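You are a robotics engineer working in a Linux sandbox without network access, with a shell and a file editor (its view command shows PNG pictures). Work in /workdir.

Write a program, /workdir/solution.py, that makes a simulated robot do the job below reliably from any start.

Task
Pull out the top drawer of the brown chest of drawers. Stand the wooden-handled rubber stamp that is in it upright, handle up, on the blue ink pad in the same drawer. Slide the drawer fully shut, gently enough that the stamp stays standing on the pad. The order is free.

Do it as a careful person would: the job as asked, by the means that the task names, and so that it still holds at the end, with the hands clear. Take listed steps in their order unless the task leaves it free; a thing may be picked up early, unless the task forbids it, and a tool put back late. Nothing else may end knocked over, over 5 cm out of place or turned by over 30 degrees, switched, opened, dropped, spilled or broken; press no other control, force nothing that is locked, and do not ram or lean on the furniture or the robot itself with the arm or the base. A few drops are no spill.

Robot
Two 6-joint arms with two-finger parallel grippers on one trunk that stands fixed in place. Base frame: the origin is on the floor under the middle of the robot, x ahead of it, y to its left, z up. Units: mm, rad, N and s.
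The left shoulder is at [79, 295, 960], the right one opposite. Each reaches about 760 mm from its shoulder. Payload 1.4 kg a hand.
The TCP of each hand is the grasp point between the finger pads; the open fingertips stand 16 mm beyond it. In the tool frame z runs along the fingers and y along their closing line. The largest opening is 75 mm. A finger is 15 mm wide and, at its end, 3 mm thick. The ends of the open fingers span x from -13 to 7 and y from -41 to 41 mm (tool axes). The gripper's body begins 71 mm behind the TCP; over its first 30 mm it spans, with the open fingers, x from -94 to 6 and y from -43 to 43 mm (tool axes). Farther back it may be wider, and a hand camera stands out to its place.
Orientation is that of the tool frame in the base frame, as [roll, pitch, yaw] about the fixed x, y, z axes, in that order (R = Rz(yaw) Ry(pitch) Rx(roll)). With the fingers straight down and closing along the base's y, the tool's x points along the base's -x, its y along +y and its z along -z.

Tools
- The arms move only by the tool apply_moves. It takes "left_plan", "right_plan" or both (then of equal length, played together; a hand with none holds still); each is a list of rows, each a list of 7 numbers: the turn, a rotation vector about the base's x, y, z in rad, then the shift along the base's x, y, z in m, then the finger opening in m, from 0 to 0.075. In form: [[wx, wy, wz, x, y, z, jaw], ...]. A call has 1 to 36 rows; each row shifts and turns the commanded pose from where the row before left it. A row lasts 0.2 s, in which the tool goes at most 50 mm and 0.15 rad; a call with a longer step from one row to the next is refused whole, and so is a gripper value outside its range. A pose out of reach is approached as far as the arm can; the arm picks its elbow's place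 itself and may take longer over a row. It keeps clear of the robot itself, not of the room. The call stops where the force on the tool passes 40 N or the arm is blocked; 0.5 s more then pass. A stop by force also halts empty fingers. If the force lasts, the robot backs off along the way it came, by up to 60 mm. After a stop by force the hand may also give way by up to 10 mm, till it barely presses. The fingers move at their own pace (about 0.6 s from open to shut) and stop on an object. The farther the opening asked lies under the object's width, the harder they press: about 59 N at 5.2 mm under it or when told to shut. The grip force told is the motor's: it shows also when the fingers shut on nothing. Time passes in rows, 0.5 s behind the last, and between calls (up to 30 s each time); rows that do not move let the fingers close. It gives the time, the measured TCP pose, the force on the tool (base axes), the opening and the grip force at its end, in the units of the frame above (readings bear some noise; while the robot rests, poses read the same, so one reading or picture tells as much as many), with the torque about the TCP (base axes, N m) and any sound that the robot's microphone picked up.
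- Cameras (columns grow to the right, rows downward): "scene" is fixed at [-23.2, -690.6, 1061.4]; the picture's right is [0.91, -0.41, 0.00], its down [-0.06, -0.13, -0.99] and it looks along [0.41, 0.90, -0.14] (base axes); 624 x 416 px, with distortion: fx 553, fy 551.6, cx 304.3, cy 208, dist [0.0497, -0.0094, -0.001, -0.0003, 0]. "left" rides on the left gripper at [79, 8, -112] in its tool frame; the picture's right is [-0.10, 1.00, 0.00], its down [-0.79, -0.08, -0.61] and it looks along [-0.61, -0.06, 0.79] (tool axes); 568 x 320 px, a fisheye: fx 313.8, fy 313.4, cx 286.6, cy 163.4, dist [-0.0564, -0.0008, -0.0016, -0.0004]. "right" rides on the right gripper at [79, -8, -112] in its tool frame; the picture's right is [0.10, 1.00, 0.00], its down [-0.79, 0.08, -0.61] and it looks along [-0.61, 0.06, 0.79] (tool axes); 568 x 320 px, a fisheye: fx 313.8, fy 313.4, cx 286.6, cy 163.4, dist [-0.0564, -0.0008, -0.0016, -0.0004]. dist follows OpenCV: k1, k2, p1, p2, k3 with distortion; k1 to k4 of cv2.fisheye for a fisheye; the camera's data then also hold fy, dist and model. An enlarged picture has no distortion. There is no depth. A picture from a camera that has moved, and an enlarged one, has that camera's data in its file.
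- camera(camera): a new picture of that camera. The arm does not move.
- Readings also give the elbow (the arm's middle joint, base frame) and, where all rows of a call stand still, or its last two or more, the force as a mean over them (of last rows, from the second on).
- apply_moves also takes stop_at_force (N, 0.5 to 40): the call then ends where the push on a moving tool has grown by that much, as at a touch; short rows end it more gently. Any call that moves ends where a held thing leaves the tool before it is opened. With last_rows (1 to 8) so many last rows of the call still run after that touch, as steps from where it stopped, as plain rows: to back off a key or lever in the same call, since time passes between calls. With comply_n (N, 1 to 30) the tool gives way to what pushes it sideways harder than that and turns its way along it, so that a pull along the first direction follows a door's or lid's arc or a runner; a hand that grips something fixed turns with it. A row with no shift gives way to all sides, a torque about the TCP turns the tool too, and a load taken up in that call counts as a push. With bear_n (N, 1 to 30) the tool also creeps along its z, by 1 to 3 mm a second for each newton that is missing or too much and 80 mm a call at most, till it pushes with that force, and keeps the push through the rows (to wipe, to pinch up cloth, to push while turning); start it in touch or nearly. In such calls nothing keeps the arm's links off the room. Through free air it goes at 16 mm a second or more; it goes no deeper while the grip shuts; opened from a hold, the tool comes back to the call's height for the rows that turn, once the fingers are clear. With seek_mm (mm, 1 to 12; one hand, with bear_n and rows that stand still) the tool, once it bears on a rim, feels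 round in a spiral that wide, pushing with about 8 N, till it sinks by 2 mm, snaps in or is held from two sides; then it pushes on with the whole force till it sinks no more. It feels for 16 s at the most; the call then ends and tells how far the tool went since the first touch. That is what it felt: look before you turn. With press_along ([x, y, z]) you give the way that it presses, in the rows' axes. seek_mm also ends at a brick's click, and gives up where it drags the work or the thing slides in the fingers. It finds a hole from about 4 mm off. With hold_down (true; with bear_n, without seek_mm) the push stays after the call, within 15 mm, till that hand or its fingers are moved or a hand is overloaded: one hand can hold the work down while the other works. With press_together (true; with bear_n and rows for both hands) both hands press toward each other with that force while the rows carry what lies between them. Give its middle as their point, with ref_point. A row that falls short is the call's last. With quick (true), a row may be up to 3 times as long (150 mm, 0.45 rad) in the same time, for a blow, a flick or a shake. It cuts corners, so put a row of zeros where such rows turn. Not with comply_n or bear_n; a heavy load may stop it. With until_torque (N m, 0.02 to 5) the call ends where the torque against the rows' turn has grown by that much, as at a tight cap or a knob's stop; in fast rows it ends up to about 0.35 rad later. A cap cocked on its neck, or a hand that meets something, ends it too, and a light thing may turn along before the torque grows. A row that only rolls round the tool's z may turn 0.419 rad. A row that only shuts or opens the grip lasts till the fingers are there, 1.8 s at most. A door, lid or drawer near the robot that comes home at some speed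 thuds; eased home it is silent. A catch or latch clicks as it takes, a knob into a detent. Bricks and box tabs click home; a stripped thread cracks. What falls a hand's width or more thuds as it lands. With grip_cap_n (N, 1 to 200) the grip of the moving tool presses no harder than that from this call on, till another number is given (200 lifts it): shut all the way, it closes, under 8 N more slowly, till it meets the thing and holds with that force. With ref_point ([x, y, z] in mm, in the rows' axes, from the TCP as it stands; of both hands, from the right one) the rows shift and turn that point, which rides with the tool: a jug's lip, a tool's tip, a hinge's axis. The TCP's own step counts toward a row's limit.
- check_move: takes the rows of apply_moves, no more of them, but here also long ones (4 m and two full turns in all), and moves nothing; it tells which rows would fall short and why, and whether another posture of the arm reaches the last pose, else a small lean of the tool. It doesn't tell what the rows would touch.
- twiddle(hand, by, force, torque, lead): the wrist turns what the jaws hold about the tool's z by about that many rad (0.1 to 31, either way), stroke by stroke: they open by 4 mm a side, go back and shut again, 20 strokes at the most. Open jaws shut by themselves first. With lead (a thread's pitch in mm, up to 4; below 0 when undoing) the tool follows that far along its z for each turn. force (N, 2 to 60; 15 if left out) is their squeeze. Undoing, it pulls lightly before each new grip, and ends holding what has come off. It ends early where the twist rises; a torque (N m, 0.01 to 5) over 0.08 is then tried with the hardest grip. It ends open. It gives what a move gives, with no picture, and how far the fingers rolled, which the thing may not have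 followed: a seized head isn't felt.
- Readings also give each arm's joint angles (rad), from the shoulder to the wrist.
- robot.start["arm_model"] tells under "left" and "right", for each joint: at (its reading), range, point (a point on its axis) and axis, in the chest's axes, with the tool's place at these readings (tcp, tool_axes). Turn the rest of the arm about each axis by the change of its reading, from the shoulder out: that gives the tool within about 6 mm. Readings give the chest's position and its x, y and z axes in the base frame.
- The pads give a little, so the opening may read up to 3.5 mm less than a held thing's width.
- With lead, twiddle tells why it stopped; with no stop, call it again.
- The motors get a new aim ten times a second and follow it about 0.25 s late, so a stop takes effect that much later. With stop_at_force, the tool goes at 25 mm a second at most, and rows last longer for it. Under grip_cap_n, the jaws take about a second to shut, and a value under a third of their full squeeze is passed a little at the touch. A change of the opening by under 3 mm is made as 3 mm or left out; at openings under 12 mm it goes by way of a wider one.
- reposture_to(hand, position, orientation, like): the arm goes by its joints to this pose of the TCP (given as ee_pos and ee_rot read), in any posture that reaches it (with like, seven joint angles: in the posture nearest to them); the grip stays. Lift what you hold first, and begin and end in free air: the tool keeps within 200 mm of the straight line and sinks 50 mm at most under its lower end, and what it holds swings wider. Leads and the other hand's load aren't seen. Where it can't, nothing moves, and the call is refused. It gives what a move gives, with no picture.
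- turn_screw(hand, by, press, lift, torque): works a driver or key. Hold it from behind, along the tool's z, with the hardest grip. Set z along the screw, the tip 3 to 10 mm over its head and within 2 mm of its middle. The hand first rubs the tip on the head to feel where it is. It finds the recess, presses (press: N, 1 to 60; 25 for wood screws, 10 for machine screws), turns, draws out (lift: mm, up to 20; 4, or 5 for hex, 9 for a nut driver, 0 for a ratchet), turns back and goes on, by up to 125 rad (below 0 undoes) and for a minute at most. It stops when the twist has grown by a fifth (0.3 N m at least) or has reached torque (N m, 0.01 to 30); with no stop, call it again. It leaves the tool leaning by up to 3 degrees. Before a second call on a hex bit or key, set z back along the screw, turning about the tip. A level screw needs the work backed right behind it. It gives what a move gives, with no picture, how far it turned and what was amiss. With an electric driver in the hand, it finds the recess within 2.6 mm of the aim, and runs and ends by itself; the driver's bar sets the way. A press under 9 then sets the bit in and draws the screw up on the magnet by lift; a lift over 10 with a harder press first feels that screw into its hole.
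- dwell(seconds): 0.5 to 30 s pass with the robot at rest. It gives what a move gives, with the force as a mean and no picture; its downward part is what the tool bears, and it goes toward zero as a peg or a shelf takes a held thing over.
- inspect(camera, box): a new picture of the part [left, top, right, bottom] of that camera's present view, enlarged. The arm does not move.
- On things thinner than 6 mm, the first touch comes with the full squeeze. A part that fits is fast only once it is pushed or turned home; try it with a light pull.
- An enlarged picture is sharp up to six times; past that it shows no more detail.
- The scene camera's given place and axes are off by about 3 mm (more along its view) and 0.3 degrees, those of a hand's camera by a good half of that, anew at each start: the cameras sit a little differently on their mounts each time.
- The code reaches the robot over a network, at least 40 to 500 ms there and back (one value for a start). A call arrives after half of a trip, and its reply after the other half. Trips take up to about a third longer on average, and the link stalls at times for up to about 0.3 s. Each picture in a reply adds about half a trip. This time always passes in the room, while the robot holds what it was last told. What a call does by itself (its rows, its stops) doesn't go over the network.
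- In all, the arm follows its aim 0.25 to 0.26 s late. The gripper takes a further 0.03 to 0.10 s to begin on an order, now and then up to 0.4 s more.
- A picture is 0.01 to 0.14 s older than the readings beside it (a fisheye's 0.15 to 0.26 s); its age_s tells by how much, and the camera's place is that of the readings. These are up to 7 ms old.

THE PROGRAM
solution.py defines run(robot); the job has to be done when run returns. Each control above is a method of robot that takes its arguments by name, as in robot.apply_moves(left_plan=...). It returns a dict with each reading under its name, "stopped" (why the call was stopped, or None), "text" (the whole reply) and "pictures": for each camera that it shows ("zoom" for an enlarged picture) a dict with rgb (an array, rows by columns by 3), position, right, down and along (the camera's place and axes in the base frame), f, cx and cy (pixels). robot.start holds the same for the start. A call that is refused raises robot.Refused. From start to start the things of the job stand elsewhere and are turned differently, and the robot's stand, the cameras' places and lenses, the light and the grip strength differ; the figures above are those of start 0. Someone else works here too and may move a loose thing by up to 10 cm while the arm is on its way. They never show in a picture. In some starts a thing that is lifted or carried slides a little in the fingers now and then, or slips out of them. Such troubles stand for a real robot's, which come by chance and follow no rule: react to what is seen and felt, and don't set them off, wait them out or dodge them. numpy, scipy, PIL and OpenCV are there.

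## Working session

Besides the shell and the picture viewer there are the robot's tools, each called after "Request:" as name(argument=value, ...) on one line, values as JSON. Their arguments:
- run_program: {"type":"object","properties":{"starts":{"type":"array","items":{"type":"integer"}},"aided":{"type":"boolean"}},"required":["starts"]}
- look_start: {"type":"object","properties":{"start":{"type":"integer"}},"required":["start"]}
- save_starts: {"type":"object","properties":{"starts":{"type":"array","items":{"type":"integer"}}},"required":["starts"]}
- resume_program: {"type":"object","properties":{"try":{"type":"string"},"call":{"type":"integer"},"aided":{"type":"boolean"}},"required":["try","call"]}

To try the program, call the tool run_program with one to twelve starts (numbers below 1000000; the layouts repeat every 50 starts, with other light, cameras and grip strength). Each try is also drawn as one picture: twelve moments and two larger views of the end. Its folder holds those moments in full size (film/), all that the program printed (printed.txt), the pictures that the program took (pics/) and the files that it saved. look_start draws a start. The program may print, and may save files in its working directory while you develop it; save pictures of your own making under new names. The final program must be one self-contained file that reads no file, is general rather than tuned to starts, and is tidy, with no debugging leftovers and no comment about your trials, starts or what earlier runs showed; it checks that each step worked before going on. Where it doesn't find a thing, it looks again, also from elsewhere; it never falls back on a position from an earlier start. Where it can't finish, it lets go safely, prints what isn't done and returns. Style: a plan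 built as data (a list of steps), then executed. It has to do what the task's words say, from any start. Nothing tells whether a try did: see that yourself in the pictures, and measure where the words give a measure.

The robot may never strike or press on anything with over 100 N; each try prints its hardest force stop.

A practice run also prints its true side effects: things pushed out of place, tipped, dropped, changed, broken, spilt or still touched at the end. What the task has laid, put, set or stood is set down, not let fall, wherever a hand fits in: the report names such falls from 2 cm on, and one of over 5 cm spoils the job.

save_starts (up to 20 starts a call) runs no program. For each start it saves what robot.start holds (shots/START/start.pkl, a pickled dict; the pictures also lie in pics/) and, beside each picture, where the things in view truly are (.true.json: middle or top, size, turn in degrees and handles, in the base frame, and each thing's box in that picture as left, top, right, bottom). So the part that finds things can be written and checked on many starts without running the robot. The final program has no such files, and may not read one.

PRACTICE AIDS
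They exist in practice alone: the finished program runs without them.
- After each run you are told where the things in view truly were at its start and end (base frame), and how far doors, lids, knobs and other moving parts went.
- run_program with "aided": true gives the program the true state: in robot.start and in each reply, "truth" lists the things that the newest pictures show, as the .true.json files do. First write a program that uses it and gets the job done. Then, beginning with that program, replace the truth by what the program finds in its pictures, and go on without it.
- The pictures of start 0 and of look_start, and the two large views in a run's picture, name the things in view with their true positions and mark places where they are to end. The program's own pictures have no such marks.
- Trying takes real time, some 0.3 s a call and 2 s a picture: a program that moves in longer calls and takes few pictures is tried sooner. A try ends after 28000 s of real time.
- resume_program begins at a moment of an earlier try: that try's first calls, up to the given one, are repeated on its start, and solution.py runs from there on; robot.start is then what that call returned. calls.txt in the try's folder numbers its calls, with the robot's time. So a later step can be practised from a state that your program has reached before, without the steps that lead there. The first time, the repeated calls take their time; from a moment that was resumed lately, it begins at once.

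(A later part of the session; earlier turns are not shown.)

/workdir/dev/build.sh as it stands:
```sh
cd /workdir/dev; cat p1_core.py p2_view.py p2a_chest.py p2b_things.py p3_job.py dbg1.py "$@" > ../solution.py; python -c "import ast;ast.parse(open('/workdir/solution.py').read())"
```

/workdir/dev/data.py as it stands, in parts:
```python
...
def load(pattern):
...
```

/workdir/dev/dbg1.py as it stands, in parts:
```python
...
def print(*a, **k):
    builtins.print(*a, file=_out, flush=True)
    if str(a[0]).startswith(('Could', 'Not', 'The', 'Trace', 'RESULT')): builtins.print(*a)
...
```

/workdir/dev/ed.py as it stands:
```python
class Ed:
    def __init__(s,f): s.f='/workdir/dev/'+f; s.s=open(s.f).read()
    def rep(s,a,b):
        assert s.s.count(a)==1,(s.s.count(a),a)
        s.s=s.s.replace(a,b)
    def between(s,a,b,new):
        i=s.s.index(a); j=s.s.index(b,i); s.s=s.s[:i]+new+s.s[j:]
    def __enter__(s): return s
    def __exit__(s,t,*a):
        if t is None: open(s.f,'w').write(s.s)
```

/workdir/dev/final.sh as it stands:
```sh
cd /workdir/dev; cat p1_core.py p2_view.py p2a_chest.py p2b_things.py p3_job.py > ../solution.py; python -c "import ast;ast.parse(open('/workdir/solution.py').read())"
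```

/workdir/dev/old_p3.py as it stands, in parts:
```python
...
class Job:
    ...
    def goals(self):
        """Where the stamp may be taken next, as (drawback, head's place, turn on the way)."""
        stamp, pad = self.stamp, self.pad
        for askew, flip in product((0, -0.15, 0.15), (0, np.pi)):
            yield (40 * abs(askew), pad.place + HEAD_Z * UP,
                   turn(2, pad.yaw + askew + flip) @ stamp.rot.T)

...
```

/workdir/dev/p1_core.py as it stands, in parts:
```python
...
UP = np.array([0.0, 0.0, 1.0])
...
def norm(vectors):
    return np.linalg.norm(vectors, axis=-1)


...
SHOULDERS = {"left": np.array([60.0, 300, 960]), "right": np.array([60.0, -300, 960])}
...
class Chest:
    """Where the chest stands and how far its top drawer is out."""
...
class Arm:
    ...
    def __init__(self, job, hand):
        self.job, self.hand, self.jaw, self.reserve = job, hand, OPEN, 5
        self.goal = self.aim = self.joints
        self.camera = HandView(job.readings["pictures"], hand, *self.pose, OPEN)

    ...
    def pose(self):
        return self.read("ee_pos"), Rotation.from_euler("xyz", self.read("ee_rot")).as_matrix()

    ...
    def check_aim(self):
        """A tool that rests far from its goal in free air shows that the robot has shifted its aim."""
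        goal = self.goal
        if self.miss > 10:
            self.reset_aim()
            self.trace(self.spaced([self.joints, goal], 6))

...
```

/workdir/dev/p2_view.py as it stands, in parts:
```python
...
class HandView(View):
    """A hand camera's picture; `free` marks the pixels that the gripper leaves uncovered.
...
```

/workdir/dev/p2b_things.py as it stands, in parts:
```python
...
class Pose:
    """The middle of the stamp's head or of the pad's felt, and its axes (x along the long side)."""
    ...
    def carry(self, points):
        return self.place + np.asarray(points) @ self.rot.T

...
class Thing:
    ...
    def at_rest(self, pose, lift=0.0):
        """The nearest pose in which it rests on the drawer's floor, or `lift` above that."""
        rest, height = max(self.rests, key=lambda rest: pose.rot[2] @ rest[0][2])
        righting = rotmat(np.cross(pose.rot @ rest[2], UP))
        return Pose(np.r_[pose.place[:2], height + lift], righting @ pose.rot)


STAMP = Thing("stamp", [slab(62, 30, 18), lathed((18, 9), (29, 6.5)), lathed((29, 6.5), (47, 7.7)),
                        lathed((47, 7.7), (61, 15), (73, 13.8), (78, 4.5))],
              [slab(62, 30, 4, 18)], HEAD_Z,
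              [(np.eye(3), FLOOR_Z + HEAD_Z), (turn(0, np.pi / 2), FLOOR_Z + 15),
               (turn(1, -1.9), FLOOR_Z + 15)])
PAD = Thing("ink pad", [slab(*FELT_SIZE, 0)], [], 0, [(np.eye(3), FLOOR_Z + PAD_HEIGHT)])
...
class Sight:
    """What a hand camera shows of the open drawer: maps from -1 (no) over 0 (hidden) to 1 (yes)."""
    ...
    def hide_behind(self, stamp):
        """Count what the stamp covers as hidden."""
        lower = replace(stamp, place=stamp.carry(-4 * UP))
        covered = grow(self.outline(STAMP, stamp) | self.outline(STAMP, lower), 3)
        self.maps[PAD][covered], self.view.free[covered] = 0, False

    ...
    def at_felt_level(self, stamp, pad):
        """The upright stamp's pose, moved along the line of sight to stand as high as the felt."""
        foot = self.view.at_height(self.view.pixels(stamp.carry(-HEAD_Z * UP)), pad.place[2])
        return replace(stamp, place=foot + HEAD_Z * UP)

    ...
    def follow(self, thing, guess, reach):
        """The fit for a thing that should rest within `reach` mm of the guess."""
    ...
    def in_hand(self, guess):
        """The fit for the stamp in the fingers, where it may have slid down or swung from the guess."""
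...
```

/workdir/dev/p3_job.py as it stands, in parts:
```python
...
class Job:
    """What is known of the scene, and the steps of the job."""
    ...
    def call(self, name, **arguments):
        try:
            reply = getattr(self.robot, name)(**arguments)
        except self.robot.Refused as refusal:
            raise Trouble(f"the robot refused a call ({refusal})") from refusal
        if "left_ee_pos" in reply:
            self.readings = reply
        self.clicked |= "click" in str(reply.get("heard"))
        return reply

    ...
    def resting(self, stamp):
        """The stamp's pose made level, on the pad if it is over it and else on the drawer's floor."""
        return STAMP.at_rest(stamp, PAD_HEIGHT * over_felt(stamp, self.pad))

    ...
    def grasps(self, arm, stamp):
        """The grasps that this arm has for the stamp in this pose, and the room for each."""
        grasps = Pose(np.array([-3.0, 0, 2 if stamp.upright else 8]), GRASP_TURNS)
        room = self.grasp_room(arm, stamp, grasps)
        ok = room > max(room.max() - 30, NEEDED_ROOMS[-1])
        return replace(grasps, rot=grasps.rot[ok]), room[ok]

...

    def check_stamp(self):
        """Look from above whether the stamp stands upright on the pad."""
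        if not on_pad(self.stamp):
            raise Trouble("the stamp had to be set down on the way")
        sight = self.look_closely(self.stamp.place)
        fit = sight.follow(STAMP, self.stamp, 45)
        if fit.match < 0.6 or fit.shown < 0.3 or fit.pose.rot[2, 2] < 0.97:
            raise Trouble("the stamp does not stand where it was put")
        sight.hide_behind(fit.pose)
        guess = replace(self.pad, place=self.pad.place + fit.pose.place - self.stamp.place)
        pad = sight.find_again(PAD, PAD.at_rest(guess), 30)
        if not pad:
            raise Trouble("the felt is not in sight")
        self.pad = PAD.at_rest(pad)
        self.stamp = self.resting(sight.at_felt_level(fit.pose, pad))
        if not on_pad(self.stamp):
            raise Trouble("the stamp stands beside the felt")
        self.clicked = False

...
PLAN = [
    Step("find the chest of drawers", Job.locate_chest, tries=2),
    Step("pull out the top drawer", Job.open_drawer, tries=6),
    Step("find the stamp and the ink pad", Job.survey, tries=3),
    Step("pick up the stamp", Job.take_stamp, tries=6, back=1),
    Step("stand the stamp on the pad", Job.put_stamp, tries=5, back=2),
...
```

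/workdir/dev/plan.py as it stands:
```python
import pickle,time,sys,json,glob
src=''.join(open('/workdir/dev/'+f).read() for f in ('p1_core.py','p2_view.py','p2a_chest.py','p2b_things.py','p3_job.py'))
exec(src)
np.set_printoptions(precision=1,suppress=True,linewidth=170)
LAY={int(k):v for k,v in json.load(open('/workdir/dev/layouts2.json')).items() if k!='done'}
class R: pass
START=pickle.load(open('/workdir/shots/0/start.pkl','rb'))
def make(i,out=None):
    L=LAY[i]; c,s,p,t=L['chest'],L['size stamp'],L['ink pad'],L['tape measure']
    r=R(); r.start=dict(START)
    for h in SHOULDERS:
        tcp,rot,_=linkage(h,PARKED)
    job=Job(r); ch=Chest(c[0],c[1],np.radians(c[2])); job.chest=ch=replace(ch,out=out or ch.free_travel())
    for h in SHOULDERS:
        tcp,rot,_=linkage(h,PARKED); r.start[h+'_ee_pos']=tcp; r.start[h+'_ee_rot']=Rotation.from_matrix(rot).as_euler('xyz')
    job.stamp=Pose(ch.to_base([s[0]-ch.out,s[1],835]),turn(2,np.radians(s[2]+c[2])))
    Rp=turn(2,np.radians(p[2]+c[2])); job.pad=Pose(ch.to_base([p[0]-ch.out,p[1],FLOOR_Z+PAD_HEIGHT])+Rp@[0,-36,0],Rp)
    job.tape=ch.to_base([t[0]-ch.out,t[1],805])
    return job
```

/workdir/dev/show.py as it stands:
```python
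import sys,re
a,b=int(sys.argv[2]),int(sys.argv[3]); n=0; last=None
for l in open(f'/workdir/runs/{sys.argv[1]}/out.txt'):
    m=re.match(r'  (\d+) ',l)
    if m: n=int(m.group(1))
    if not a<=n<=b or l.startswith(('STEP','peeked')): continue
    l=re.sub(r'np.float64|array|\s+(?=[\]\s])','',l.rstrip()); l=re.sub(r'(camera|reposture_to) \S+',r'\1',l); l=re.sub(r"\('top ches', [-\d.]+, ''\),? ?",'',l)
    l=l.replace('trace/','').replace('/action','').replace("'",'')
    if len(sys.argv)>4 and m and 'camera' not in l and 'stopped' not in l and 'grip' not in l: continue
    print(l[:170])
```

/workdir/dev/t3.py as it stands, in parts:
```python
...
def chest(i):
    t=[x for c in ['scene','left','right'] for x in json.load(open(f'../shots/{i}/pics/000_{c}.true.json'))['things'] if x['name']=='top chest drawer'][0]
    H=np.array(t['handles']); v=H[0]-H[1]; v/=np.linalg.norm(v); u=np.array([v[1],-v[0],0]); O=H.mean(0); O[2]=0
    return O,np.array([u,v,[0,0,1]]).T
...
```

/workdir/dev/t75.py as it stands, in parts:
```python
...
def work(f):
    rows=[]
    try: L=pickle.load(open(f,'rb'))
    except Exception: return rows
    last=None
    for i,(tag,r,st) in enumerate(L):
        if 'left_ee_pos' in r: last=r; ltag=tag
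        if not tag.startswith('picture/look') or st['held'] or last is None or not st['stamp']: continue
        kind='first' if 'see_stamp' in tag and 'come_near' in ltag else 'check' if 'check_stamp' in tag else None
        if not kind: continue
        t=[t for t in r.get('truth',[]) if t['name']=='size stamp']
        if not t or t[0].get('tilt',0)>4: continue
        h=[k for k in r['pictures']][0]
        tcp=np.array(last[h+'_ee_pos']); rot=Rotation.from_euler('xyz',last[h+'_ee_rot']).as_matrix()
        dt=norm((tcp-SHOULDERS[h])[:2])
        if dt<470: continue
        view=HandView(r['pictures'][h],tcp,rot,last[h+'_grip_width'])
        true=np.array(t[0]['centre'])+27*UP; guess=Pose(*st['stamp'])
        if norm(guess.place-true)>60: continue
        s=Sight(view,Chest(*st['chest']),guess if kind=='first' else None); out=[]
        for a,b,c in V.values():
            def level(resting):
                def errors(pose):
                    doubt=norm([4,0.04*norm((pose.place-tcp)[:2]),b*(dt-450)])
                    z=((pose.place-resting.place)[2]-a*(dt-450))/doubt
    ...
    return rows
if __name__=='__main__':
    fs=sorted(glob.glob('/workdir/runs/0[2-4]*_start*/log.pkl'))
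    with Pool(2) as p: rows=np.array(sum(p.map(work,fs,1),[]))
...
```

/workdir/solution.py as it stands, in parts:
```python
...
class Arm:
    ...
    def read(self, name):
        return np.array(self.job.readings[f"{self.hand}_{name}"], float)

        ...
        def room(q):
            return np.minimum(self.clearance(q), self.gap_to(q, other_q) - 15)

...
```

```bash
cd /workdir/dev && python show.py 042_start537 50 135 s | cut -c1-150; echo ======; python show.py 042_start542 28 112 s | cut -c1-150; grep -c reposture ../runs/042*/out.txt
```

```text
 53 camera [(size sta, [550.0, -163.0, 808.0], 0), (ink pad, [643.0, 148.0, 777.0], 0)]
follow stamp m0.95 s0.95 o4.6 [9.7 0.9 0.7]
 56 camera [(size sta, [550.0, -163.0, 808.0], 0), (ink pad, [643.0, 148.0, 777.0], 0)]
follow stamp m0.95 s0.94 o3.9 [6.5 3.7 0.6]
 59 camera [(size sta, [550.0, -163.0, 808.0], 0), (ink pad, [643.0, 148.0, 777.0], 0)]
follow stamp m0.95 s0.95 o3.9 [3.3 0.9 0.4]
 60 t=169 l grip/take_stamp n=2 at [ 564.7 -166.6 854.6] off [ 0.4 -0.3 0.5] F [ 1.2 -0.9 1.2] w 28.4
Could not pick up the stamp: the left arm does not reach that far.
 62 t=172 l grip/release/let_go n=2 at [ 564.4 -166.8 854.7] off [ 0.4 0.5 -0.1] F [-4.2 3.4 -0.3] w 66.4
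 66 camera [(size sta, [549.0, -163.0, 808.0], 0), (ink pad, [643.0, 148.0, 777.0], 0)]
seen {stamp: m0.89 s0.99 o0.3, ink pad: m0.83 s1.00 o2.2}
 69 camera [(size sta, [549.0, -163.0, 808.0], 0), (ink pad, [643.0, 148.0, 777.0], 0)]
seen {stamp: m0.78 s0.80 o1.1, ink pad: m0.90 s1.00 o4.2}
 71 camera [(size sta, [549.0, -163.0, 808.0], 0), (ink pad, [643.0, 148.0, 777.0], 0)]
seen {stamp: m0.85 s0.80 o1.2, ink pad: m0.94 s1.00 o4.3}
 74 camera [(size sta, [549.0, -163.0, 808.0], 0), (ink pad, [643.0, 148.0, 777.0], 0)]
seen {stamp: m0.96 s0.97 o0.4}
STATE [682.4 -64.4 -1.9 343.] (([-128.8, -100.8, 835.]), 163) (([-63.5, 225.7, 782.5]), -136) [ -87.3 -197.4 805.]
move left pad z [ 0.5 -0.7 -0.5] [ 0.8 0.3 -0.5] [-63.5 225.7 848.5] 19
 78 camera [(size sta, [549.0, -163.0, 808.0], 0), (ink pad, [643.0, 148.0, 777.0], 0)]
follow stamp m0.92 s0.84 o2.7 [ -9. -12.3 22.9]
 82 camera [(size sta, [549.0, -163.0, 808.0], 0), (ink pad, [643.0, 148.0, 777.0], 0)]
follow stamp m0.95 s0.86 o0.9 [ 1.4 -1.9 -4.5]
 87 camera [(size sta, [549.0, -163.0, 808.0], 0), (ink pad, [643.0, 148.0, 777.0], 0)]
follow stamp m0.94 s0.91 o1.9 [ 1.8 -2.6 1.5]
 88 t=246 l grip/take_stamp n=2 at [ 542.4 -173.6 854.2] off [ 1.4 -1. 2.3] F [ 3.1 -2.4 0.6] w 28.4
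 90 camera [(size sta, [547.0, -159.0, 836.0], 1), (ink pad, [643.0, 148.0, 777.0], 0)]
held m0.93 s0.92 o0.7 [ 1.1 0. -1.] [-3.6 -3.3 2.5]
STATE [682.4 -64.4 -1.9 343.] (([-136. , -113.9, 882.2]), 161) (([-63.5, 225.7, 782.5]), -136) [ -87.3 -197.4 805.]
move left pad z [ 0.5 -0.7 -0.5] [ 0.8 0.3 -0.5] [-63.5 225.7 848.5] 19
 92 camera [(size sta, [597.0, 68.0, 839.0], 2), (ink pad, [643.0, 148.0, 777.0], 0)]
held m0.96 s0.92 o0.0 [-0.3 0. 0.2] [-0.5 0.3 -0.3]
follow ink pad m0.97 s0.66 o1.9 [ 1.4 6.9 16.5]
move left pad z [ 0.8 -0. -0.5] [ 0.8 0.3 -0.5] [-62.3 232.7 848.5] 19
 94 camera [(size sta, [629.0, 173.0, 850.0], 1), (ink pad, [643.0, 148.0, 777.0], 0)]
held m0.99 s0.91 o0.3 [-1.9 -0.9 1.1] [0.3 0.1 0.8]
follow ink pad m0.00 s0.00 o0.0 [0. 0. 0.]
 107 t=281 l grip/release/put_stamp n=2 at [630.3 167.4 865.2] off [ 0. -0.1 0.1] F [-0.1 -0.4 0.3] w 66.4
STATE [682.4 -64.4 -1.9 343.] (([-62.3, 232.7, 848.5]), -115) (([-62.3, 232.7, 782.5]), -135) [ -87.3 -197.4 805.]
 110 camera [(size sta, [636.0, 173.0, 823.0], 3), (ink pad, [645.0, 148.0, 777.0], 0)]
follow stamp m0.95 s0.89 o3.7 [17.5 0.2 14.6]
follow ink pad m0.93 s0.66 o1.6 [-10.8 -1.2 9.3]
STATE [682.4 -64.4 -1.9 343.] (([-34.1, 231.4, 848.5]), -113) (([-55.6, 231.8, 782.5]), -136) [ -87.3 -197.4 805.]
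RESULT [-14.6 15.8] 7.1
move left pad z [ 0.8 0.1 -0.6] [ 0.7 -0.2 -0.6] [-55.6 231.8 848.5] 0
 115 camera [(size sta, [636.0, 173.0, 823.0], 3), (ink pad, [645.0, 148.0, 777.0], 0)]
follow stamp m0.97 s0.82 o3.4 [-16.4 1.6 19.5]
 118 camera [(size sta, [636.0, 173.0, 823.0], 3), (ink pad, [645.0, 148.0, 777.0], 0)]
follow stamp m0.97 s0.89 o1.4 [-2.7 3.4 -2.9]
 123 camera [(size sta, [636.0, 173.0, 823.0], 3), (ink pad, [645.0, 148.0, 777.0], 0)]
follow stamp m0.97 s0.83 o1.5 [-1.7 -1.7 1.4]
 124 t=314 l grip/take_stamp/centre_stamp n=2 at [633.2 172.3 863.] off [-0.2 -0.3 -1.1] F [ 4.3 -0.9 -0.3] w 28.1
 126 camera [(size sta, [632.0, 177.0, 838.0], 2), (ink pad, [645.0, 151.0, 777.0], 0)]
held m0.98 s0.92 o1.3 [-2.2 1.3 2.4] [-0. -4.6 -3.2]
move left pad z [ 0.7 0.1 -0.7] [ 0.7 -0.2 -0.7] [-76.4 234.5 848.5] 0
move left pad z [ 0.7 0.1 -0.7] [ 0.7 -0.2 -0.7] [-76.4 234.5 848.5] 0
 130 camera [(size sta, [611.0, 174.0, 850.0], 4), (ink pad, [645.0, 151.0, 777.0], 0)]
held m0.96 s0.94 o0.0 [ 0.4 0.1 -0.2] [0.2 0.2 0.4]
follow ink pad m0.97 s0.23 o2.3 [11. 3.4 17.8]
======
force 17.4 339.1
force 17.9 348.2
force 18.4 356.6
force 20.4 357.0
 33 t=81 r grip/release/move_drawer n=2 at [ 270.8 -115. 891.7] off [-2.6 2.4 0.3] F [-0.5 -0.4 0.1] w 74.3
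STATE [588.4 -3.1 -0.4 343.] False
 37 camera [(size sta, [476.0, -70.0, 808.0], 0), (ink pad, [421.0, 71.0, 777.0], 0)]
seen {stamp: m0.82 s1.00 o0.2, ink pad: m0.92 s1.00 o0.0}
 40 camera [(size sta, [476.0, -70.0, 808.0], 0), (ink pad, [421.0, 71.0, 777.0], 0)]
seen {stamp: m0.83 s0.28 o0.3, ink pad: m0.91 s0.41 o0.0}
 42 camera [(size sta, [476.0, -70.0, 808.0], 0), (ink pad, [421.0, 71.0, 777.0], 0)]
seen {stamp: m0.97 s0.57 o1.4, ink pad: m0.94 s0.98 o2.4}
 44 camera [(size sta, [476.0, -70.0, 808.0], 0), (ink pad, [421.0, 71.0, 777.0], 0)]
seen {stamp: m0.92 s0.90 o1.8, ink pad: m0.74 s0.95 o0.3}
STATE [588.4 -3.1 -0.4 343.] (([-106. , -50.1, 835.]), 20) (([-142. , 69.1, 782.5]), 27) [-202.7 -115. 805.]
move right pad z [ 0.2 0.5 -0.9] [ 0.1 0.5 -0.9] [-142. 69.1 848.5] 0
 48 camera [(size sta, [476.0, -70.0, 808.0], 0), (ink pad, [421.0, 71.0, 777.0], 0)]
follow stamp m0.94 s0.96 o2.7 [-2.8 -2.6 9.1]
 54 camera [(size sta, [476.0, -70.0, 808.0], 0), (ink pad, [421.0, 71.0, 777.0], 0)]
follow stamp m0.94 s0.87 o1.5 [-6.6 -0.4 0.7]
 58 camera [(size sta, [476.0, -70.0, 808.0], 0), (ink pad, [421.0, 71.0, 777.0], 0)]
follow stamp m0.95 s0.90 o0.8 [ 1. -3.3 0.4]
 59 t=133 r grip/take_stamp n=2 at [472.7 -60.5 844.5] off [ 1.1 -1.6 -0.6] F [4.1 1.8 0.8] w 28.5
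 61 camera [(size sta, [479.0, -69.0, 840.0], 1), (ink pad, [421.0, 71.0, 777.0], 0)]
held m0.96 s0.94 o0.1 [-0.2 -0.5 0.7] [ 1.7 -1.1 -0.4]
STATE [588.4 -3.1 -0.4 343.] (([-110.7, -55.1, 876.8]), 22) (([-142. , 69.1, 782.5]), 27) [-202.7 -115. 805.]
move right pad z [ 0.2 0.5 -0.9] [ 0.1 0.5 -0.9] [-142. 69.1 848.5] 0
move right pad z [ 0.2 0.5 -0.9] [ 0.1 0.5 -0.9] [-142. 69.1 848.5] 0
 64 camera [(size sta, [451.0, 46.0, 842.0], 4), (ink pad, [421.0, 71.0, 777.0], 0)]
held m0.97 s0.93 o0.1 [-0.6 -0.6 0.9] [-0.4 -0.4 0.5]
follow ink pad m0.97 s0.40 o1.3 [-9.2 -1. 9.9]
 74 t=157 r grip/release/put_stamp n=2 at [447.5 70. 862.2] off [1.5 0.9 0.7] F [-1.4 0. -0.3] w 66.5
STATE [588.4 -3.1 -0.4 343.] (([-151.2, 68.1, 848.5]), 27) (([-151.2, 68.1, 782.5]), 29) [-202.7 -115. 805.]
 77 camera [(size sta, [449.0, 52.0, 822.0], 0), (ink pad, [421.0, 71.0, 777.0], 0)]
follow stamp m0.93 s0.94 o3.7 [13.9 7.7 13.4]
follow ink pad m0.90 s0.64 o1.9 [-9.4 -4.9 2.6]
STATE [588.4 -3.1 -0.4 343.] (([-130.4, 87.5, 848.5]), 26) (([-146.7, 70.9, 782.5]), 28) [-202.7 -115. 805.]
RESULT [22.3 6.9] 0.7
move left pad z [ 0. 0. -1.] [-0. -0. -1.] [-146.7 70.9 848.5] 0
 81 camera [(size sta, [449.0, 52.0, 822.0], 0), (ink pad, [421.0, 71.0, 777.0], 0)]
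follow stamp m0.64 s0.90 o2.3 [ -6.8 -30.3 1.4]
move left pad z [-0. -0. -1.] [-0. -0. -1.] [-146.7 70.9 848.5] 0
 83 camera [(size sta, [449.0, 52.0, 822.0], 0), (ink pad, [421.0, 71.0, 777.0], 0)]
follow stamp m0.73 s0.90 o0.2 [-2.3 -0.9 1.5]
 86 camera [(size sta, [449.0, 52.0, 822.0], 0), (ink pad, [421.0, 71.0, 777.0], 0)]
follow stamp m0.93 s0.85 o0.2 [-0.9 -1.8 0.9]
 87 t=189 l grip/take_stamp/centre_stamp n=2 at [449.6 56.9 849.9] off [-1.7 0.5 -2.1] F [-3.4 2.8 0.6] w 28.5
 89 camera [(size sta, [447.0, 54.0, 841.0], 1), (ink pad, [421.0, 71.0, 777.0], 0)]
held m0.94 s0.85 o0.9 [-0.6 -2. 2.1] [ 1.4 -5.9 1.5]
move left pad z [-0. 0. -1.] [ 0.1 0.1 -1.] [-149.9 68.2 848.5] 0
move left pad z [-0. 0. -1.] [ 0.1 0.1 -1.] [-149.9 68.2 848.5] 0
 92 camera [(size sta, [441.0, 68.0, 847.0], 6), (ink pad, [421.0, 71.0, 777.0], 0)]
held m0.98 s0.81 o0.1 [ 0.6 -0.2 0.2] [ 0.6 -0.2 1.8]
follow ink pad m0.84 s0.36 o2.7 [ 1.7 -26.7 -0.5]
move left pad z [ 0.1 0.1 -1.] [ 0.1 0.1 -1.] [-148. 41.5 848.5] 0
 94 camera [(size sta, [443.0, 41.0, 846.0], 6), (ink pad, [421.0, 71.0, 777.0], 0)]
held m0.94 s0.84 o0.1 [0.3 0.5 1.] [-0.4 -0.7 -1.7]
follow ink pad m0.85 s0.45 o0.1 [-1.9 0.2 -0.4]
 104 t=212 l grip/release/put_stamp n=2 at [438.5 42.8 854.4] off [0.2 0.2 0.1] F [0. 0.5 0.] w 65.5
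 107 camera [(size sta, [446.0, 40.0, 822.0], 0), (ink pad, [421.0, 71.0, 777.0], 0)]
follow stamp m0.77 s0.90 o0.4 [8.8 1.9 0.1]
follow ink pad m0.98 s0.47 o0.7 [-6.6 0.2 -3.3]
STATE [588.4 -3.1 -0.4 343.] (([-139.7, 43.2, 848.5]), 33) (([-147.8, 43.6, 782.5]), 33) [-202.7 -115. 805.]
hold rim right [ 41.5 -160. 892.] [ 0. 0.3 -0.9] 128.625
../runs/042_start531/out.txt:0
../runs/042_start537/out.txt:0
../runs/042_start542/out.txt:1
```

```bash
cd /workdir/dev && grep -B3 -A2 reposture ../runs/042_start542/out.txt | cut -c1-150; cat > t79.py <<'E'
from plan import *
from multiprocessing import Pool
cv2.setNumThreads(1)
V={'A':(0,0),'B':(0.07,0.04),'C':(0,0.08),'E':(0.07,0),'F':(0.08,0.08)}
def work(f):
    rows=[]
    try: L=pickle.load(open(f,'rb'))
    except Exception: return rows
    last=None
    for i,(tag,r,st) in enumerate(L):
        if 'left_ee_pos' in r: last=r; ltag=tag
        if not tag.startswith('picture/look') or last is None or not st['stamp'] or not st['pad']: continue
        kind='put' if 'put_stamp' in tag or 'peek' in tag else 'check' if 'check_stamp' in tag else None
        if not kind: continue
        T={t['name']:t for t in r.get('truth',[])}
        if 'size stamp' not in T or 'ink pad' not in T or T['size stamp'].get('tilt',0)>12: continue
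        h=[k for k in r['pictures']][0]
        tcp=np.array(last[h+'_ee_pos']); rot=Rotation.from_euler('xyz',last[h+'_ee_rot']).as_matrix()
        dt=norm((tcp-SHOULDERS[h])[:2])
        if dt<490: continue
        view=HandView(r['pictures'],h,tcp,rot,last[h+'_grip_width'])
        th=np.radians(T['ink pad']['yaw']); felt=np.array(T['ink pad']['centre'])+[36*np.sin(th),-36*np.cos(th),0]
        true=(np.array(T['size stamp']['centre'])-felt)[:2]
        guess=Pose(*st['stamp']); pad=Pose(*st['pad']); out=[]
        for a,b in V.values():
            s=Sight(HandView(r['pictures'],h,tcp,rot,last[h+'_grip_width']),Chest(*st['chest']),guess if kind=='put' else None)
            def level(resting):
                def errors(pose):
                    doubt=norm([4,0.04*norm((pose.place-tcp)[:2]),b*(dt-450)])
                    return np.r_[((pose.place-resting.place)[2]-a*(dt-450))/doubt,(pose.rot[2]-resting.rot[2])/0.045]
                return errors
            s.level=level
            if kind=='put':
                if not out: st_fit=s.in_hand(guess)
                s.hide_behind(st_fit.pose); pf=s.follow(PAD,pad,30); est=st_fit.pose.carry(-27*UP)-pf.pose.place
            else:
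                sf=s.follow(STAMP,guess,45); s.hide_behind(sf.pose)
                pf=s.follow(PAD,PAD.at_rest(replace(pad,place=pad.place+sf.pose.place-guess.place)),30); est=s.at_felt_level(sf.pose,pf.pose).place-pf.pose.place
            if not out and (pf.shown<0.15 or pf.match<0.6): break
            out+=[norm(est[:2]-true)]
        else:
            rows.append([kind=='put']+out); print(f.split('/')[-2],i+1,kind,int(dt),np.array(out),round(pf.shown,2),flush=True)
    return rows
if __name__=='__main__':
    fs=sorted(glob.glob('/workdir/runs/0[2-4]*_start*/log.pkl'))
    with Pool(2) as p: rows=np.array(sum(p.map(work,fs,1),[]))
    for k in (0,1): x=rows[rows[:,0]==k,1:]; print('~ ~ ~',k,len(x),x.mean(0),np.sqrt((x**2).mean(0)),x.max(0))
E
time OMP_NUM_THREADS=1 python t79.py > t79.out; grep '~' t79.out; grep -v '~' t79.out | awk '{m=0; for(i=5;i<NF;i++){v=$i; gsub(/[\[\]]/,"",v); if(v+0>m)m=v+0}; if(m>9)print}' | sort -k3,3 -k4,4n
```

```text
  120 t=248 r relax/move_drawer/shut_drawer n=4 at [ 499.3 -167.1  890.8] off [213.4  -6.   -1.2] F [-9.2 -2.3 -0.5] w 31.1  
  121 t=249 r grip/release/move_drawer n=2 at [ 503.4 -166.4  894.4] off [4.1 0.7 3.6] F [-3.8 -0.4 -0.3] w 75.0  
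  122 t=252 r trace/glide/release n=9 at [ 518.3 -184.6  964.7] off [16.9  4.3  1.9] F [-13.7  -2.1  -7. ] w 75.0  
  123 reposture_to reset_aim/check_aim/release/move_drawer/shut_drawer [('top ches', 126.4, ''), ('size sta', [662.0, 40.0, 822.0], 0), ('ink pad', [6
  124 t=254 r trace/check_aim/release n=5 at [ 505.4 -188.   961.2] off [ 4.   0.9 -1.6] F [9.5 1.6 3.1] w 75.0  
hold face left [   9. -120.  830.] [ 1.  -0.  -0.3] 0.0
~ ~ ~ 0 41 [3.2 2.9 3.  3.1 3.2] [3.8 3.4 3.5 3.7 3.7] [11.8 10.3  8.5 10.1  9.8]
~ ~ ~ 1 44 [9.6 7.8 7.3 9.  7.6] [12.7 11.4 10.  12.9 10.1] [36.5 34.  30.2 40.7 30.5]
037_start41 72 check 506 [11.8 10.3  8.2 10.1  9.8] 0.55
025_start119 58 put 493 [10.6  9.6  3.8 10.5 11.4] 0.34
020_start27 119 put 507 [10.5  9.8 10.5  9.4  9.7] 0.92
041_start542 60 put 520 [ 3.   3.4  3.4 23.9  9.9] 0.5
042_start542 64 put 531 [11.2  6.9  6.7  7.2  6.6] 0.4
030_start373 60 put 536 [11.1  6.4  8.1  8.3  6.6] 0.85
030_start317 62 put 537 [ 8.8  7.2 11.1  7.   9.9] 0.53
023_start20 125 put 540 [2.5 4.9 2.3 9.2 4.2] 0.23
031_start423 56 put 540 [11.5  3.3  2.6  2.1  2.7] 0.88
037_start41 54 put 541 [26.2 32.3 22.1 36.5 24.8] 0.54
038_start91 71 put 547 [26.1 34.  19.4 40.7 20. ] 0.53
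024_start73 59 put 564 [11.6  3.7  6.4  5.1  3.9] 0.75
042_start537 130 put 567 [20.2  2.8  4.7  9.3  5.7] 0.22
039_start87 118 put 573 [11.6  6.1  5.   6.6  3.3] 0.26
037_start177 58 put 582 [ 5.7  6.8  6.7 10.7 15.1] 1.0
042_start537 92 put 583 [14.9 14.6 12.9 13.5 10.9] 0.65
026_start154 90 put 584 [28.5 31.7 30.2 30.9 30.5] 0.51
037_start37 132 put 589 [36.5 30.1 30.1 30.6 25.2] 0.23
027_start154 85 put 602 [ 5.9  6.3  7.   6.2 12.3] 0.71
041_start537 57 put 608 [20.1 17.2 14.9 17.2 13.7] 0.48
024_start73 61 put 628 [17.4  8.4  9.   5.4  9.4] 0.34
030_start373 62 put 629 [13.2  4.1  4.5  3.5  4.4] 0.32
031_start423 58 put 630 [10.1  3.9  4.1  3.5  4.2] 0.32
039_start37 192 put 650 [24.1 12.6 16.5 12.4 11.2] 0.29
real	5m20.304s
user	10m11.619s
sys	0m3.454s
```

```bash
cd /workdir/dev && grep -E "^  [0-9]+ t=[0-9]+ r" /workdir/runs/042_start542/out.txt | grep -E "travel|park|release|relax|straddle|slide" | cut -c1-130 | tail -42
```

```text
  2 t=8 r trace/go/park n=14 at [ 223.7 -301.1 1070. ] off [-1.9 -1.1  1.4] F [1.5 2.8 1.6] w 75.0  
  18 t=48 r trace/go/travel n=17 at [ 473.6 -155.6  982.1] off [ 1.7 -0.2 -0.7] F [-8.9 -2.6 -3.5] w 75.0  
  19 t=51 r trace/glide/straddle_rim n=10 at [ 478.1 -130.9  916.2] off [-0.3 -0.   0.8] F [ 3.8 -0.2  2.8] w 75.0  
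  20 t=52 r trace/glide/straddle_rim n=5 at [ 481.1 -122.6  892.4] off [ 0.5 -0.2  0.4] F [-0.4  0.3  1.4] w 75.0  
  22 t=58 r slide/move_drawer/open_drawer n=17 at [ 431.9 -120.2  890.5] off [-48.7   2.2  -1.5] F [18.9  3.   2.1] w 30.8  
  23 t=60 r slide/move_drawer/open_drawer n=9 at [ 393.2 -118.6  890.6] off [-87.4   3.8  -1.4] F [19.1 -0.4  1.3] w 30.8  
  24 t=62 r slide/move_drawer/open_drawer n=7 at [ 351.6 -117.2  890.8] off [-129.     5.2   -1.2] F [18.4 -0.6  1.7] w 30.6  
  25 t=64 r slide/move_drawer/open_drawer n=7 at [ 306.2 -115.6  891.1] off [-174.4    6.8   -0.9] F [16.4 -0.5  2.6] w 30.6  
  26 t=65 r slide/move_drawer/open_drawer n=3 at [ 288.5 -114.9  891.6] off [-192.1    7.5   -0.4] F [16.4 -0.6  2.4] w 30.4  
  27 t=68 r slide/ease_out/move_drawer n=9 at [ 286.  -114.7  891. ] off [-194.6    7.7   -1. ] F [12.8 -0.5 -0.1] w 30.4  
  28 t=70 r slide/ease_out/move_drawer n=8 at [ 280.5 -114.3  891.3] off [-200.1    8.1   -0.7] F [17.3  1.9  2.6] w 30.1  
  29 t=72 r slide/ease_out/move_drawer n=8 at [ 271.4 -114.   891.2] off [-209.2    8.4   -0.8] F [17.7  1.7  3. ] w 29.9  
  30 t=74 r slide/ease_out/move_drawer n=7 at [ 263.  -114.4  890.1] off [-217.6    8.    -1.9] F [23.   1.6  3. ] w 29.9  
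  31 t=76 r slide/ease_out/move_drawer n=7 at [ 262.6 -113.7  890.7] off [-218.     8.7   -1.3] F [24.5  1.4  2.5] w 30.1  
  32 t=79 r relax/move_drawer/open_drawer n=11 at [ 273.4 -117.4  891.4] off [-207.2    5.    -0.6] F [ 0.2 -1.4 -0.4] w 29.9  
  33 t=81 r grip/release/move_drawer n=2 at [ 270.8 -115.   891.7] off [-2.6  2.4  0.3] F [-0.5 -0.4  0.1] w 74.3  
  34 t=83 r trace/glide/release n=9 at [ 271.8 -141.5  957.5] off [ 5.2  1.5 -0.4] F [ 0.3  1.8 -1. ] w 74.3  
  35 t=88 r trace/go/park n=15 at [ 231.1 -298.8 1068.9] off [5.5 1.2 0.3] F [ 0.4  1.7 -2.5] w 74.3  
  39 t=97 r trace/go/travel n=7 at [ 350.7 -320.8 1021.3] off [5.  0.1 0.3] F [-3.4  1.3 -3.4] w 74.3  
  41 t=105 r trace/go/travel n=13 at [427.1 -25.9 925.6] off [6.1 2.7 4.2] F [-5.7 -5.1 -1.5] w 74.3  
  43 t=109 r trace/go/travel n=7 at [ 474.1 -103.2  898.2] off [8.  0.1 3.6] F [ 0.2 -0.9  1.1] w 74.3  
  45 t=115 r trace/go/travel n=9 at [474.6 -92.8 898. ] off [ 7.   0.7 -6.5] F [ 2.4  1.9 -0.1] w 66.5  
  73 t=156 r relax/put_stamp/action n=1 at [446.   69.1 861.5] off [8.4 5.5 9.5] F [-9.1 -7.  -1.5] w 28.3  
  74 t=157 r grip/release/put_stamp n=2 at [447.5  70.  862.2] off [1.5 0.9 0.7] F [-1.4  0.  -0.3] w 66.5  
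  75 t=159 r trace/glide/release n=7 at [444.2  43.3 902. ] off [ 3.1 -0.3 -8. ] F [ 1.2  1.  -2.4] w 66.5  
  76 t=162 r trace/go/travel n=8 at [434.7   5.8 894.4] off [ 2.7 -1.  -1.5] F [-4.2 -1.6 -0.6] w 75.0  
  78 t=170 r trace/go/park n=18 at [ 231.2 -298.5 1069.9] off [5.6 1.5 1.3] F [0.8 0.7 2.6] w 75.0  
  109 t=226 r trace/go/travel n=16 at [ 289.  -194.5  979.1] off [ 3.3 -0.2 -4.1] F [-2.2 -0.9 -1.5] w 75.0  
  111 t=230 r trace/glide/straddle_rim n=10 at [ 291.4 -168.   915.5] off [5.5 1.7 0. ] F [ 0.2 -1.5  0.6] w 75.0  
  112 t=232 r trace/glide/straddle_rim n=5 at [ 292.  -160.   891.3] off [ 6.1  1.1 -0.7] F [ 0.6 -1.   1.4] w 75.0  
  116 t=239 r slide/move_drawer/shut_drawer n=16 at [ 332.7 -166.8  891. ] off [46.8 -5.7 -1. ] F [-21.6  -2.8  -0.8] w 30.8  
  117 t=242 r slide/move_drawer/shut_drawer n=9 at [ 387.3 -167.7  890.3] off [101.4  -6.6  -1.7] F [-20.8  -3.1  -2.8] w 30.8  
  118 t=244 r slide/move_drawer/shut_drawer n=9 at [ 441.1 -168.4  890.2] off [155.2  -7.3  -1.8] F [-21.1  -2.7  -3.3] w 30.8  
  119 t=246 r slide/move_drawer/shut_drawer n=9 at [ 497.9 -168.2  891.1] off [212.   -7.1  -0.9] F [-21.6  -1.8  -3.7] w 30.8  
  120 t=248 r relax/move_drawer/shut_drawer n=4 at [ 499.3 -167.1  890.8] off [213.4  -6.   -1.2] F [-9.2 -2.3 -0.5] w 31.1  
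  121 t=249 r grip/release/move_drawer n=2 at [ 503.4 -166.4  894.4] off [4.1 0.7 3.6] F [-3.8 -0.4 -0.3] w 75.0  
  122 t=252 r trace/glide/release n=9 at [ 518.3 -184.6  964.7] off [16.9  4.3  1.9] F [-13.7  -2.1  -7. ] w 75.0  
  124 t=254 r trace/check_aim/release n=5 at [ 505.4 -188.   961.2] off [ 4.   0.9 -1.6] F [9.5 1.6 3.1] w 75.0  
  125 t=259 r trace/go/park n=16 at [ 223.7 -301.  1068.9] off [-1.9 -1.   0.3] F [1.  2.2 2.7] w 75.0  
```

```bash
cd /workdir/dev && sed -i 's/if self.miss > 10:/if self.miss > 7:/' p1_core.py && cat > x11.py <<'E'
_td = Job.take_drawer
_errs = [-28, 28]
def take_drawer(self, hold):
    if hold.kind == 'rim' and _errs:
        self.chest = replace(self.chest, out=self.chest.out + _errs.pop(0))
    r = _td(self, hold); print('out now', self.chest.out); return r
Job.take_drawer = take_drawer
E
sh build.sh x11.py
```

```text
(no output)
```

Request:
run_program(starts=[592,581], aided=true)

```text
start 592: the program ran to its end; ended at 325 s after 117 calls; force stops 0; side effects: none; picture: runs/043_start592/film.png
truly, at the start (base frame, mm): top chest drawer middle [755.0, 0.0, 810.0], slid to 0.0 (shut 0.0, open 343.0); heel strap middle [650.0, 190.0, 1015.0], turned to 0.0 degrees (shut 0.0, open 150.0); heel strap middle [650.0, 280.0, 1015.0], turned to 0.0 degrees (shut 0.0, open 150.0); left finished sandal middle [701.0, 191.0, 991.0], turned 0.0 degrees; right finished sandal middle [701.0, 279.0, 991.0], turned 0.0 degrees; marker pen middle [680.0, -270.0, 959.0], turned -80.0 degrees; index card middle [720.0, -80.0, 951.0], turned -90.0 degrees
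truly, at the end (base frame, mm): top chest drawer middle [755.0, 0.0, 810.0], slid to -0.0 (shut 0.0, open 343.0); size stamp middle [776.0, 43.0, 822.0], turned 31.0 degrees; ink pad middle [762.0, 74.0, 777.0], turned 30.0 degrees; heel strap middle [650.0, 280.0, 1015.0], turned to 0.0 degrees (shut 0.0, open 150.0); heel strap middle [650.0, 190.0, 1015.0], turned to 0.0 degrees (shut 0.0, open 150.0)
truly, parts that move: top chest drawer slides from 0 (shut) to 343 (open) mm: 0 at the start, 0 to 343 on the way, -0 at the end; heel strap turns from 0 (shut) to 150 (open) degrees: 0 at the start, 0 to 0 on the way, 0 at the end; heel strap turns from 0 (shut) to 150 (open) degrees: 0 at the start, 0 to 0 on the way, 0 at the end; second chest drawer slides from 0 (shut) to 343 (open) mm: 0 at the start, 0 to 0 on the way, 0 at the end; heel strap turns from 0 (shut) to 150 (open) degrees: 0 at the start, 0 to 0 on the way, 0 at the end
RESULT [ 7.4 -2.2] -14.3
The stamp stands on the ink pad and the drawer is shut.

start 581: the program ran to its end; ended at 239 s after 106 calls; force stops 0; side effects: none; picture: runs/043_start581/film.png
truly, at the start (base frame, mm): top chest drawer middle [755.0, 0.0, 810.0], slid to 0.0 (shut 0.0, open 343.0); heel strap middle [650.0, 280.0, 1015.0], turned to 0.0 degrees (shut 0.0, open 150.0); heel strap middle [650.0, 190.0, 1015.0], turned to 0.0 degrees (shut 0.0, open 150.0); right finished sandal middle [701.0, 279.0, 991.0], turned 0.0 degrees; left finished sandal middle [701.0, 191.0, 991.0], turned 0.0 degrees
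truly, at the end (base frame, mm): top chest drawer middle [755.0, 0.0, 810.0], slid to -0.0 (shut 0.0, open 343.0); size stamp middle [817.0, 218.0, 822.0], turned 52.0 degrees; ink pad middle [790.0, 241.0, 777.0], turned 50.0 degrees; heel strap middle [650.0, 280.0, 1015.0], turned to 0.0 degrees (shut 0.0, open 150.0); heel strap middle [650.0, 190.0, 1015.0], turned to 0.0 degrees (shut 0.0, open 150.0)
truly, parts that move: top chest drawer slides from 0 (shut) to 343 (open) mm: 0 at the start, 0 to 343 on the way, -0 at the end; heel strap turns from 0 (shut) to 150 (open) degrees: 0 at the start, 0 to 0 on the way, 0 at the end; heel strap turns from 0 (shut) to 150 (open) degrees: 0 at the start, 0 to 0 on the way, 0 at the end; second chest drawer slides from 0 (shut) to 343 (open) mm: 0 at the start, 0 to 0 on the way, 0 at the end; kitchen scale tare button slides from 0 (shut) to 2 (open) mm: -0 at the start, -0 to -0 on the way, -0 at the end; heel strap turns from 0 (shut) to 150 (open) degrees: 0 at the start, 0 to 0 on the way, 0 at the end
RESULT [ 1.1 -0. ] -17.7
The stamp stands on the ink pad and the drawer is shut.
```

```bash
cd /workdir/dev && for s in 592 581; do grep -E "straddle_rim|out now|grip/take_drawer|reposture|^hold" /workdir/runs/043_start$s/out.txt | cut -c1-140; echo; done
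```

```text
hold knob left [  2. 201. 829.] [ 0.9 -0.  -0.4] 157.20833333333331
  11 t=30 l grip/take_drawer/take_drawer n=2 at [589.4 199.4 830.1] off [ 0.6 -1.4  0.6] F [-2.7 -0.3  0.6] w 34.2  
out now 0.0
hold rim right [  41.5 -160.   892. ] [ 0.1  0.3 -0.9] 343.0
  22 t=67 r trace/glide/straddle_rim n=11 at [ 503.7 -180.3  947.5] off [ -2.7 -11.4  32.1] F [ 2.3 -2.8 15.6] w 74.9  
  23 t=72 r trace/glide/straddle_rim n=19 at [ 482.5 -170.   915.9] off [ 0.1 -1.5  0.5] F [ 1.  -0.3  0.7] w 74.9  
  24 t=74 r trace/glide/straddle_rim n=5 at [ 484.2 -161.6  893.1] off [-0.5 -1.6  1.1] F [ 0.3 -1.2  1.1] w 74.9  
  25 t=76 r grip/take_drawer/take_drawer n=2 at [ 471.8 -162.5  889.5] off [-12.9  -2.5  -2.5] F [-0.2 -1.   2.7] w 30.4  
out now 144.94597280305393
  39 reposture_to reset_aim/check_aim/release/move_drawer/open_drawer [('top ches', 343.0, '')]
hold rim right [  41.5 -160.   892. ] [ 0.   0.3 -0.9] 128.625
  86 t=239 r trace/glide/straddle_rim n=10 at [ 258.  -165.2  915.4] off [-0.6 -0.5 -0.1] F [ 0.3 -1.4  0.6] w 74.6  
  87 t=241 r trace/glide/straddle_rim n=5 at [ 258.8 -156.4  893.1] off [ 0.1 -0.3  1.1] F [1.  0.  1.6] w 74.6  
  88 t=243 r grip/take_drawer/take_drawer n=2 at [ 273.6 -153.7  893.5] off [14.9  2.4  1.5] F [3.5 1.  1. ] w 30.1  
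out now 371.0
  97 reposture_to reset_aim/check_aim/release/move_drawer/shut_drawer [('top ches', 112.5, ''), ('size sta', [664.0, 43.0, 822.0], 0), ('ink
hold face left [   9. -120.  830.] [ 1.  -0.  -0.3] 0.0
out now 131.8445069291324
  115 reposture_to reset_aim/check_aim/release/move_drawer/shut_drawer [('top ches', -0.0, ''), ('size sta', [776.0, 43.0, 822.0], 0), ('ink

hold knob left [  2. 201. 829.] [ 0.9 -0.  -0.4] 157.20833333333331
  9 t=21 l grip/take_drawer/take_drawer n=2 at [589.6 200.5 837.4] off [0.8 4.  1.4] F [-4.   1.7  0.7] w 33.9  
out now 0.0
hold rim right [  41.5 -200.   892. ] [ 0.1 -0.  -1. ] 334.93007806238865
  20 t=50 r trace/glide/straddle_rim n=9 at [ 495.8 -204.8  942.6] off [-2.1 -0.1 25.7] F [ 4.5 -1.6 13.4] w 75.1  
  21 t=53 r trace/glide/straddle_rim n=16 at [ 474.5 -204.   917.4] off [0.6 0.3 0.5] F [-0.6 -0.2  2.9] w 75.1  
  22 t=55 r trace/glide/straddle_rim n=5 at [ 475.7 -204.8  892.1] off [-0.4 -0.5  0.1] F [-0.3 -0.3  0.8] w 75.1  
  23 t=56 r grip/take_drawer/take_drawer n=2 at [ 474.7 -204.9  889.8] off [-1.4 -0.6 -2.2] F [-0.8 -0.1  1.6] w 31.3  
out now 145.3218734973277
hold rim right [  41.5 -160.   892. ] [ 0.   0.3 -0.9] 128.625
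  75 t=162 r trace/glide/straddle_rim n=10 at [ 251.1 -169.7  914.2] off [ 0.1 -0.7 -1.3] F [ 1.4 -0.7  1.6] w 74.8  
  76 t=163 r trace/glide/straddle_rim n=5 at [ 251.1 -166.5  909.9] off [-0.  -6.  17.9] F [-4.6 -3.5 19.5] w 74.2  
  77 t=169 r trace/glide/straddle_rim n=26 at [ 274.2 -161.   891.3] off [-0.9 -0.1 -0.7] F [ 1.  -1.1  1.6] w 74.8  
  78 t=170 r grip/take_drawer/take_drawer n=2 at [ 278.8 -160.8  891.4] off [ 3.7  0.1 -0.6] F [-0.2  0.5  0.3] w 30.4  
out now 343.0
hold face left [   9. -120.  830.] [ 1.  -0.  -0.3] 0.0
out now 138.10514875949008
  104 reposture_to reset_aim/check_aim/release/move_drawer/shut_drawer [('top ches', -0.0, ''), ('size sta', [817.0, 218.0, 822.0], 0), ('in
```

```bash
cd /workdir/dev && sh final.sh && wc -l ../solution.py && awk 'length>104{print FILENAME": "FNR": "length}' ../solution.py; grep -n -i -E "truth|pickle|open\(|debug|trial|start [0-9]|layout" ../solution.py; python - <<'E'
import ast,re
s=open('/workdir/solution.py').read(); t=ast.parse(s)
names=[n.name for n in ast.walk(t) if isinstance(n,(ast.FunctionDef,ast.ClassDef))]
for n in t.body:
    if isinstance(n,ast.Assign): names+=[x.id for tg in n.targets for x in ast.walk(tg) if isinstance(x,ast.Name)]
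    if isinstance(n,(ast.Import,ast.ImportFrom)): names+=[a.asname or a.name for a in n.names]
names+=list({n.attr for n in ast.walk(t) if isinstance(n,ast.Attribute) and isinstance(n.ctx,ast.Store)})
print('unused',[n for n in set(names) if len(re.findall(r'\b'+n+r'\b',s))<2])
E
awk 'length>104' ../solution.py
```

```text
1719 ../solution.py
../solution.py: 894: 105
../solution.py: 1470: 105
../solution.py: 1504: 105
unused ['run']
            return np.r_[(pose.place - resting.place)[2] / doubt, (pose.rot[2] - resting.rot[2]) / 0.045]
            goals.append((STAMP.at_rest(Pose(spot + 25 * rot[:, 2], rot)), 0.1 * norm(spot - middle), 0))
                found += [(merit[i], min(room[i], onward), arm, replace(grasps, rot=grasps.rot[i]), goal)
```

```bash
cd /workdir/dev && cat > e61.py <<'E'
from ed import Ed
with Ed('p2b_things.py') as e:
    e.rep('''            return np.r_[(pose.place - resting.place)[2] / doubt, (pose.rot[2] - resting.rot[2]) / 0.045]''',
'''            return np.r_[(pose.place - resting.place)[2] / doubt,
                         (pose.rot[2] - resting.rot[2]) / 0.045]''')
with Ed('p3_job.py') as e:
    e.rep('''            goals.append((STAMP.at_rest(Pose(spot + 25 * rot[:, 2], rot)), 0.1 * norm(spot - middle), 0))''',
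'''            goal = STAMP.at_rest(Pose(spot + 25 * rot[:, 2], rot))
            goals.append((goal, 0.1 * norm(spot - middle), 0))''')
    e.rep('''                found += [(merit[i], min(room[i], onward), arm, replace(grasps, rot=grasps.rot[i]), goal)''',
'''                found += [(merit[i], min(room[i], onward), arm, Pose(grasps.place, grasps.rot[i]), goal)''')
E
python e61.py && sh final.sh && cp ../solution.py keep/solution_044.py && python -c "exec(open('/workdir/solution.py').read()); print(len(PLAN))"
```

```text
9
```

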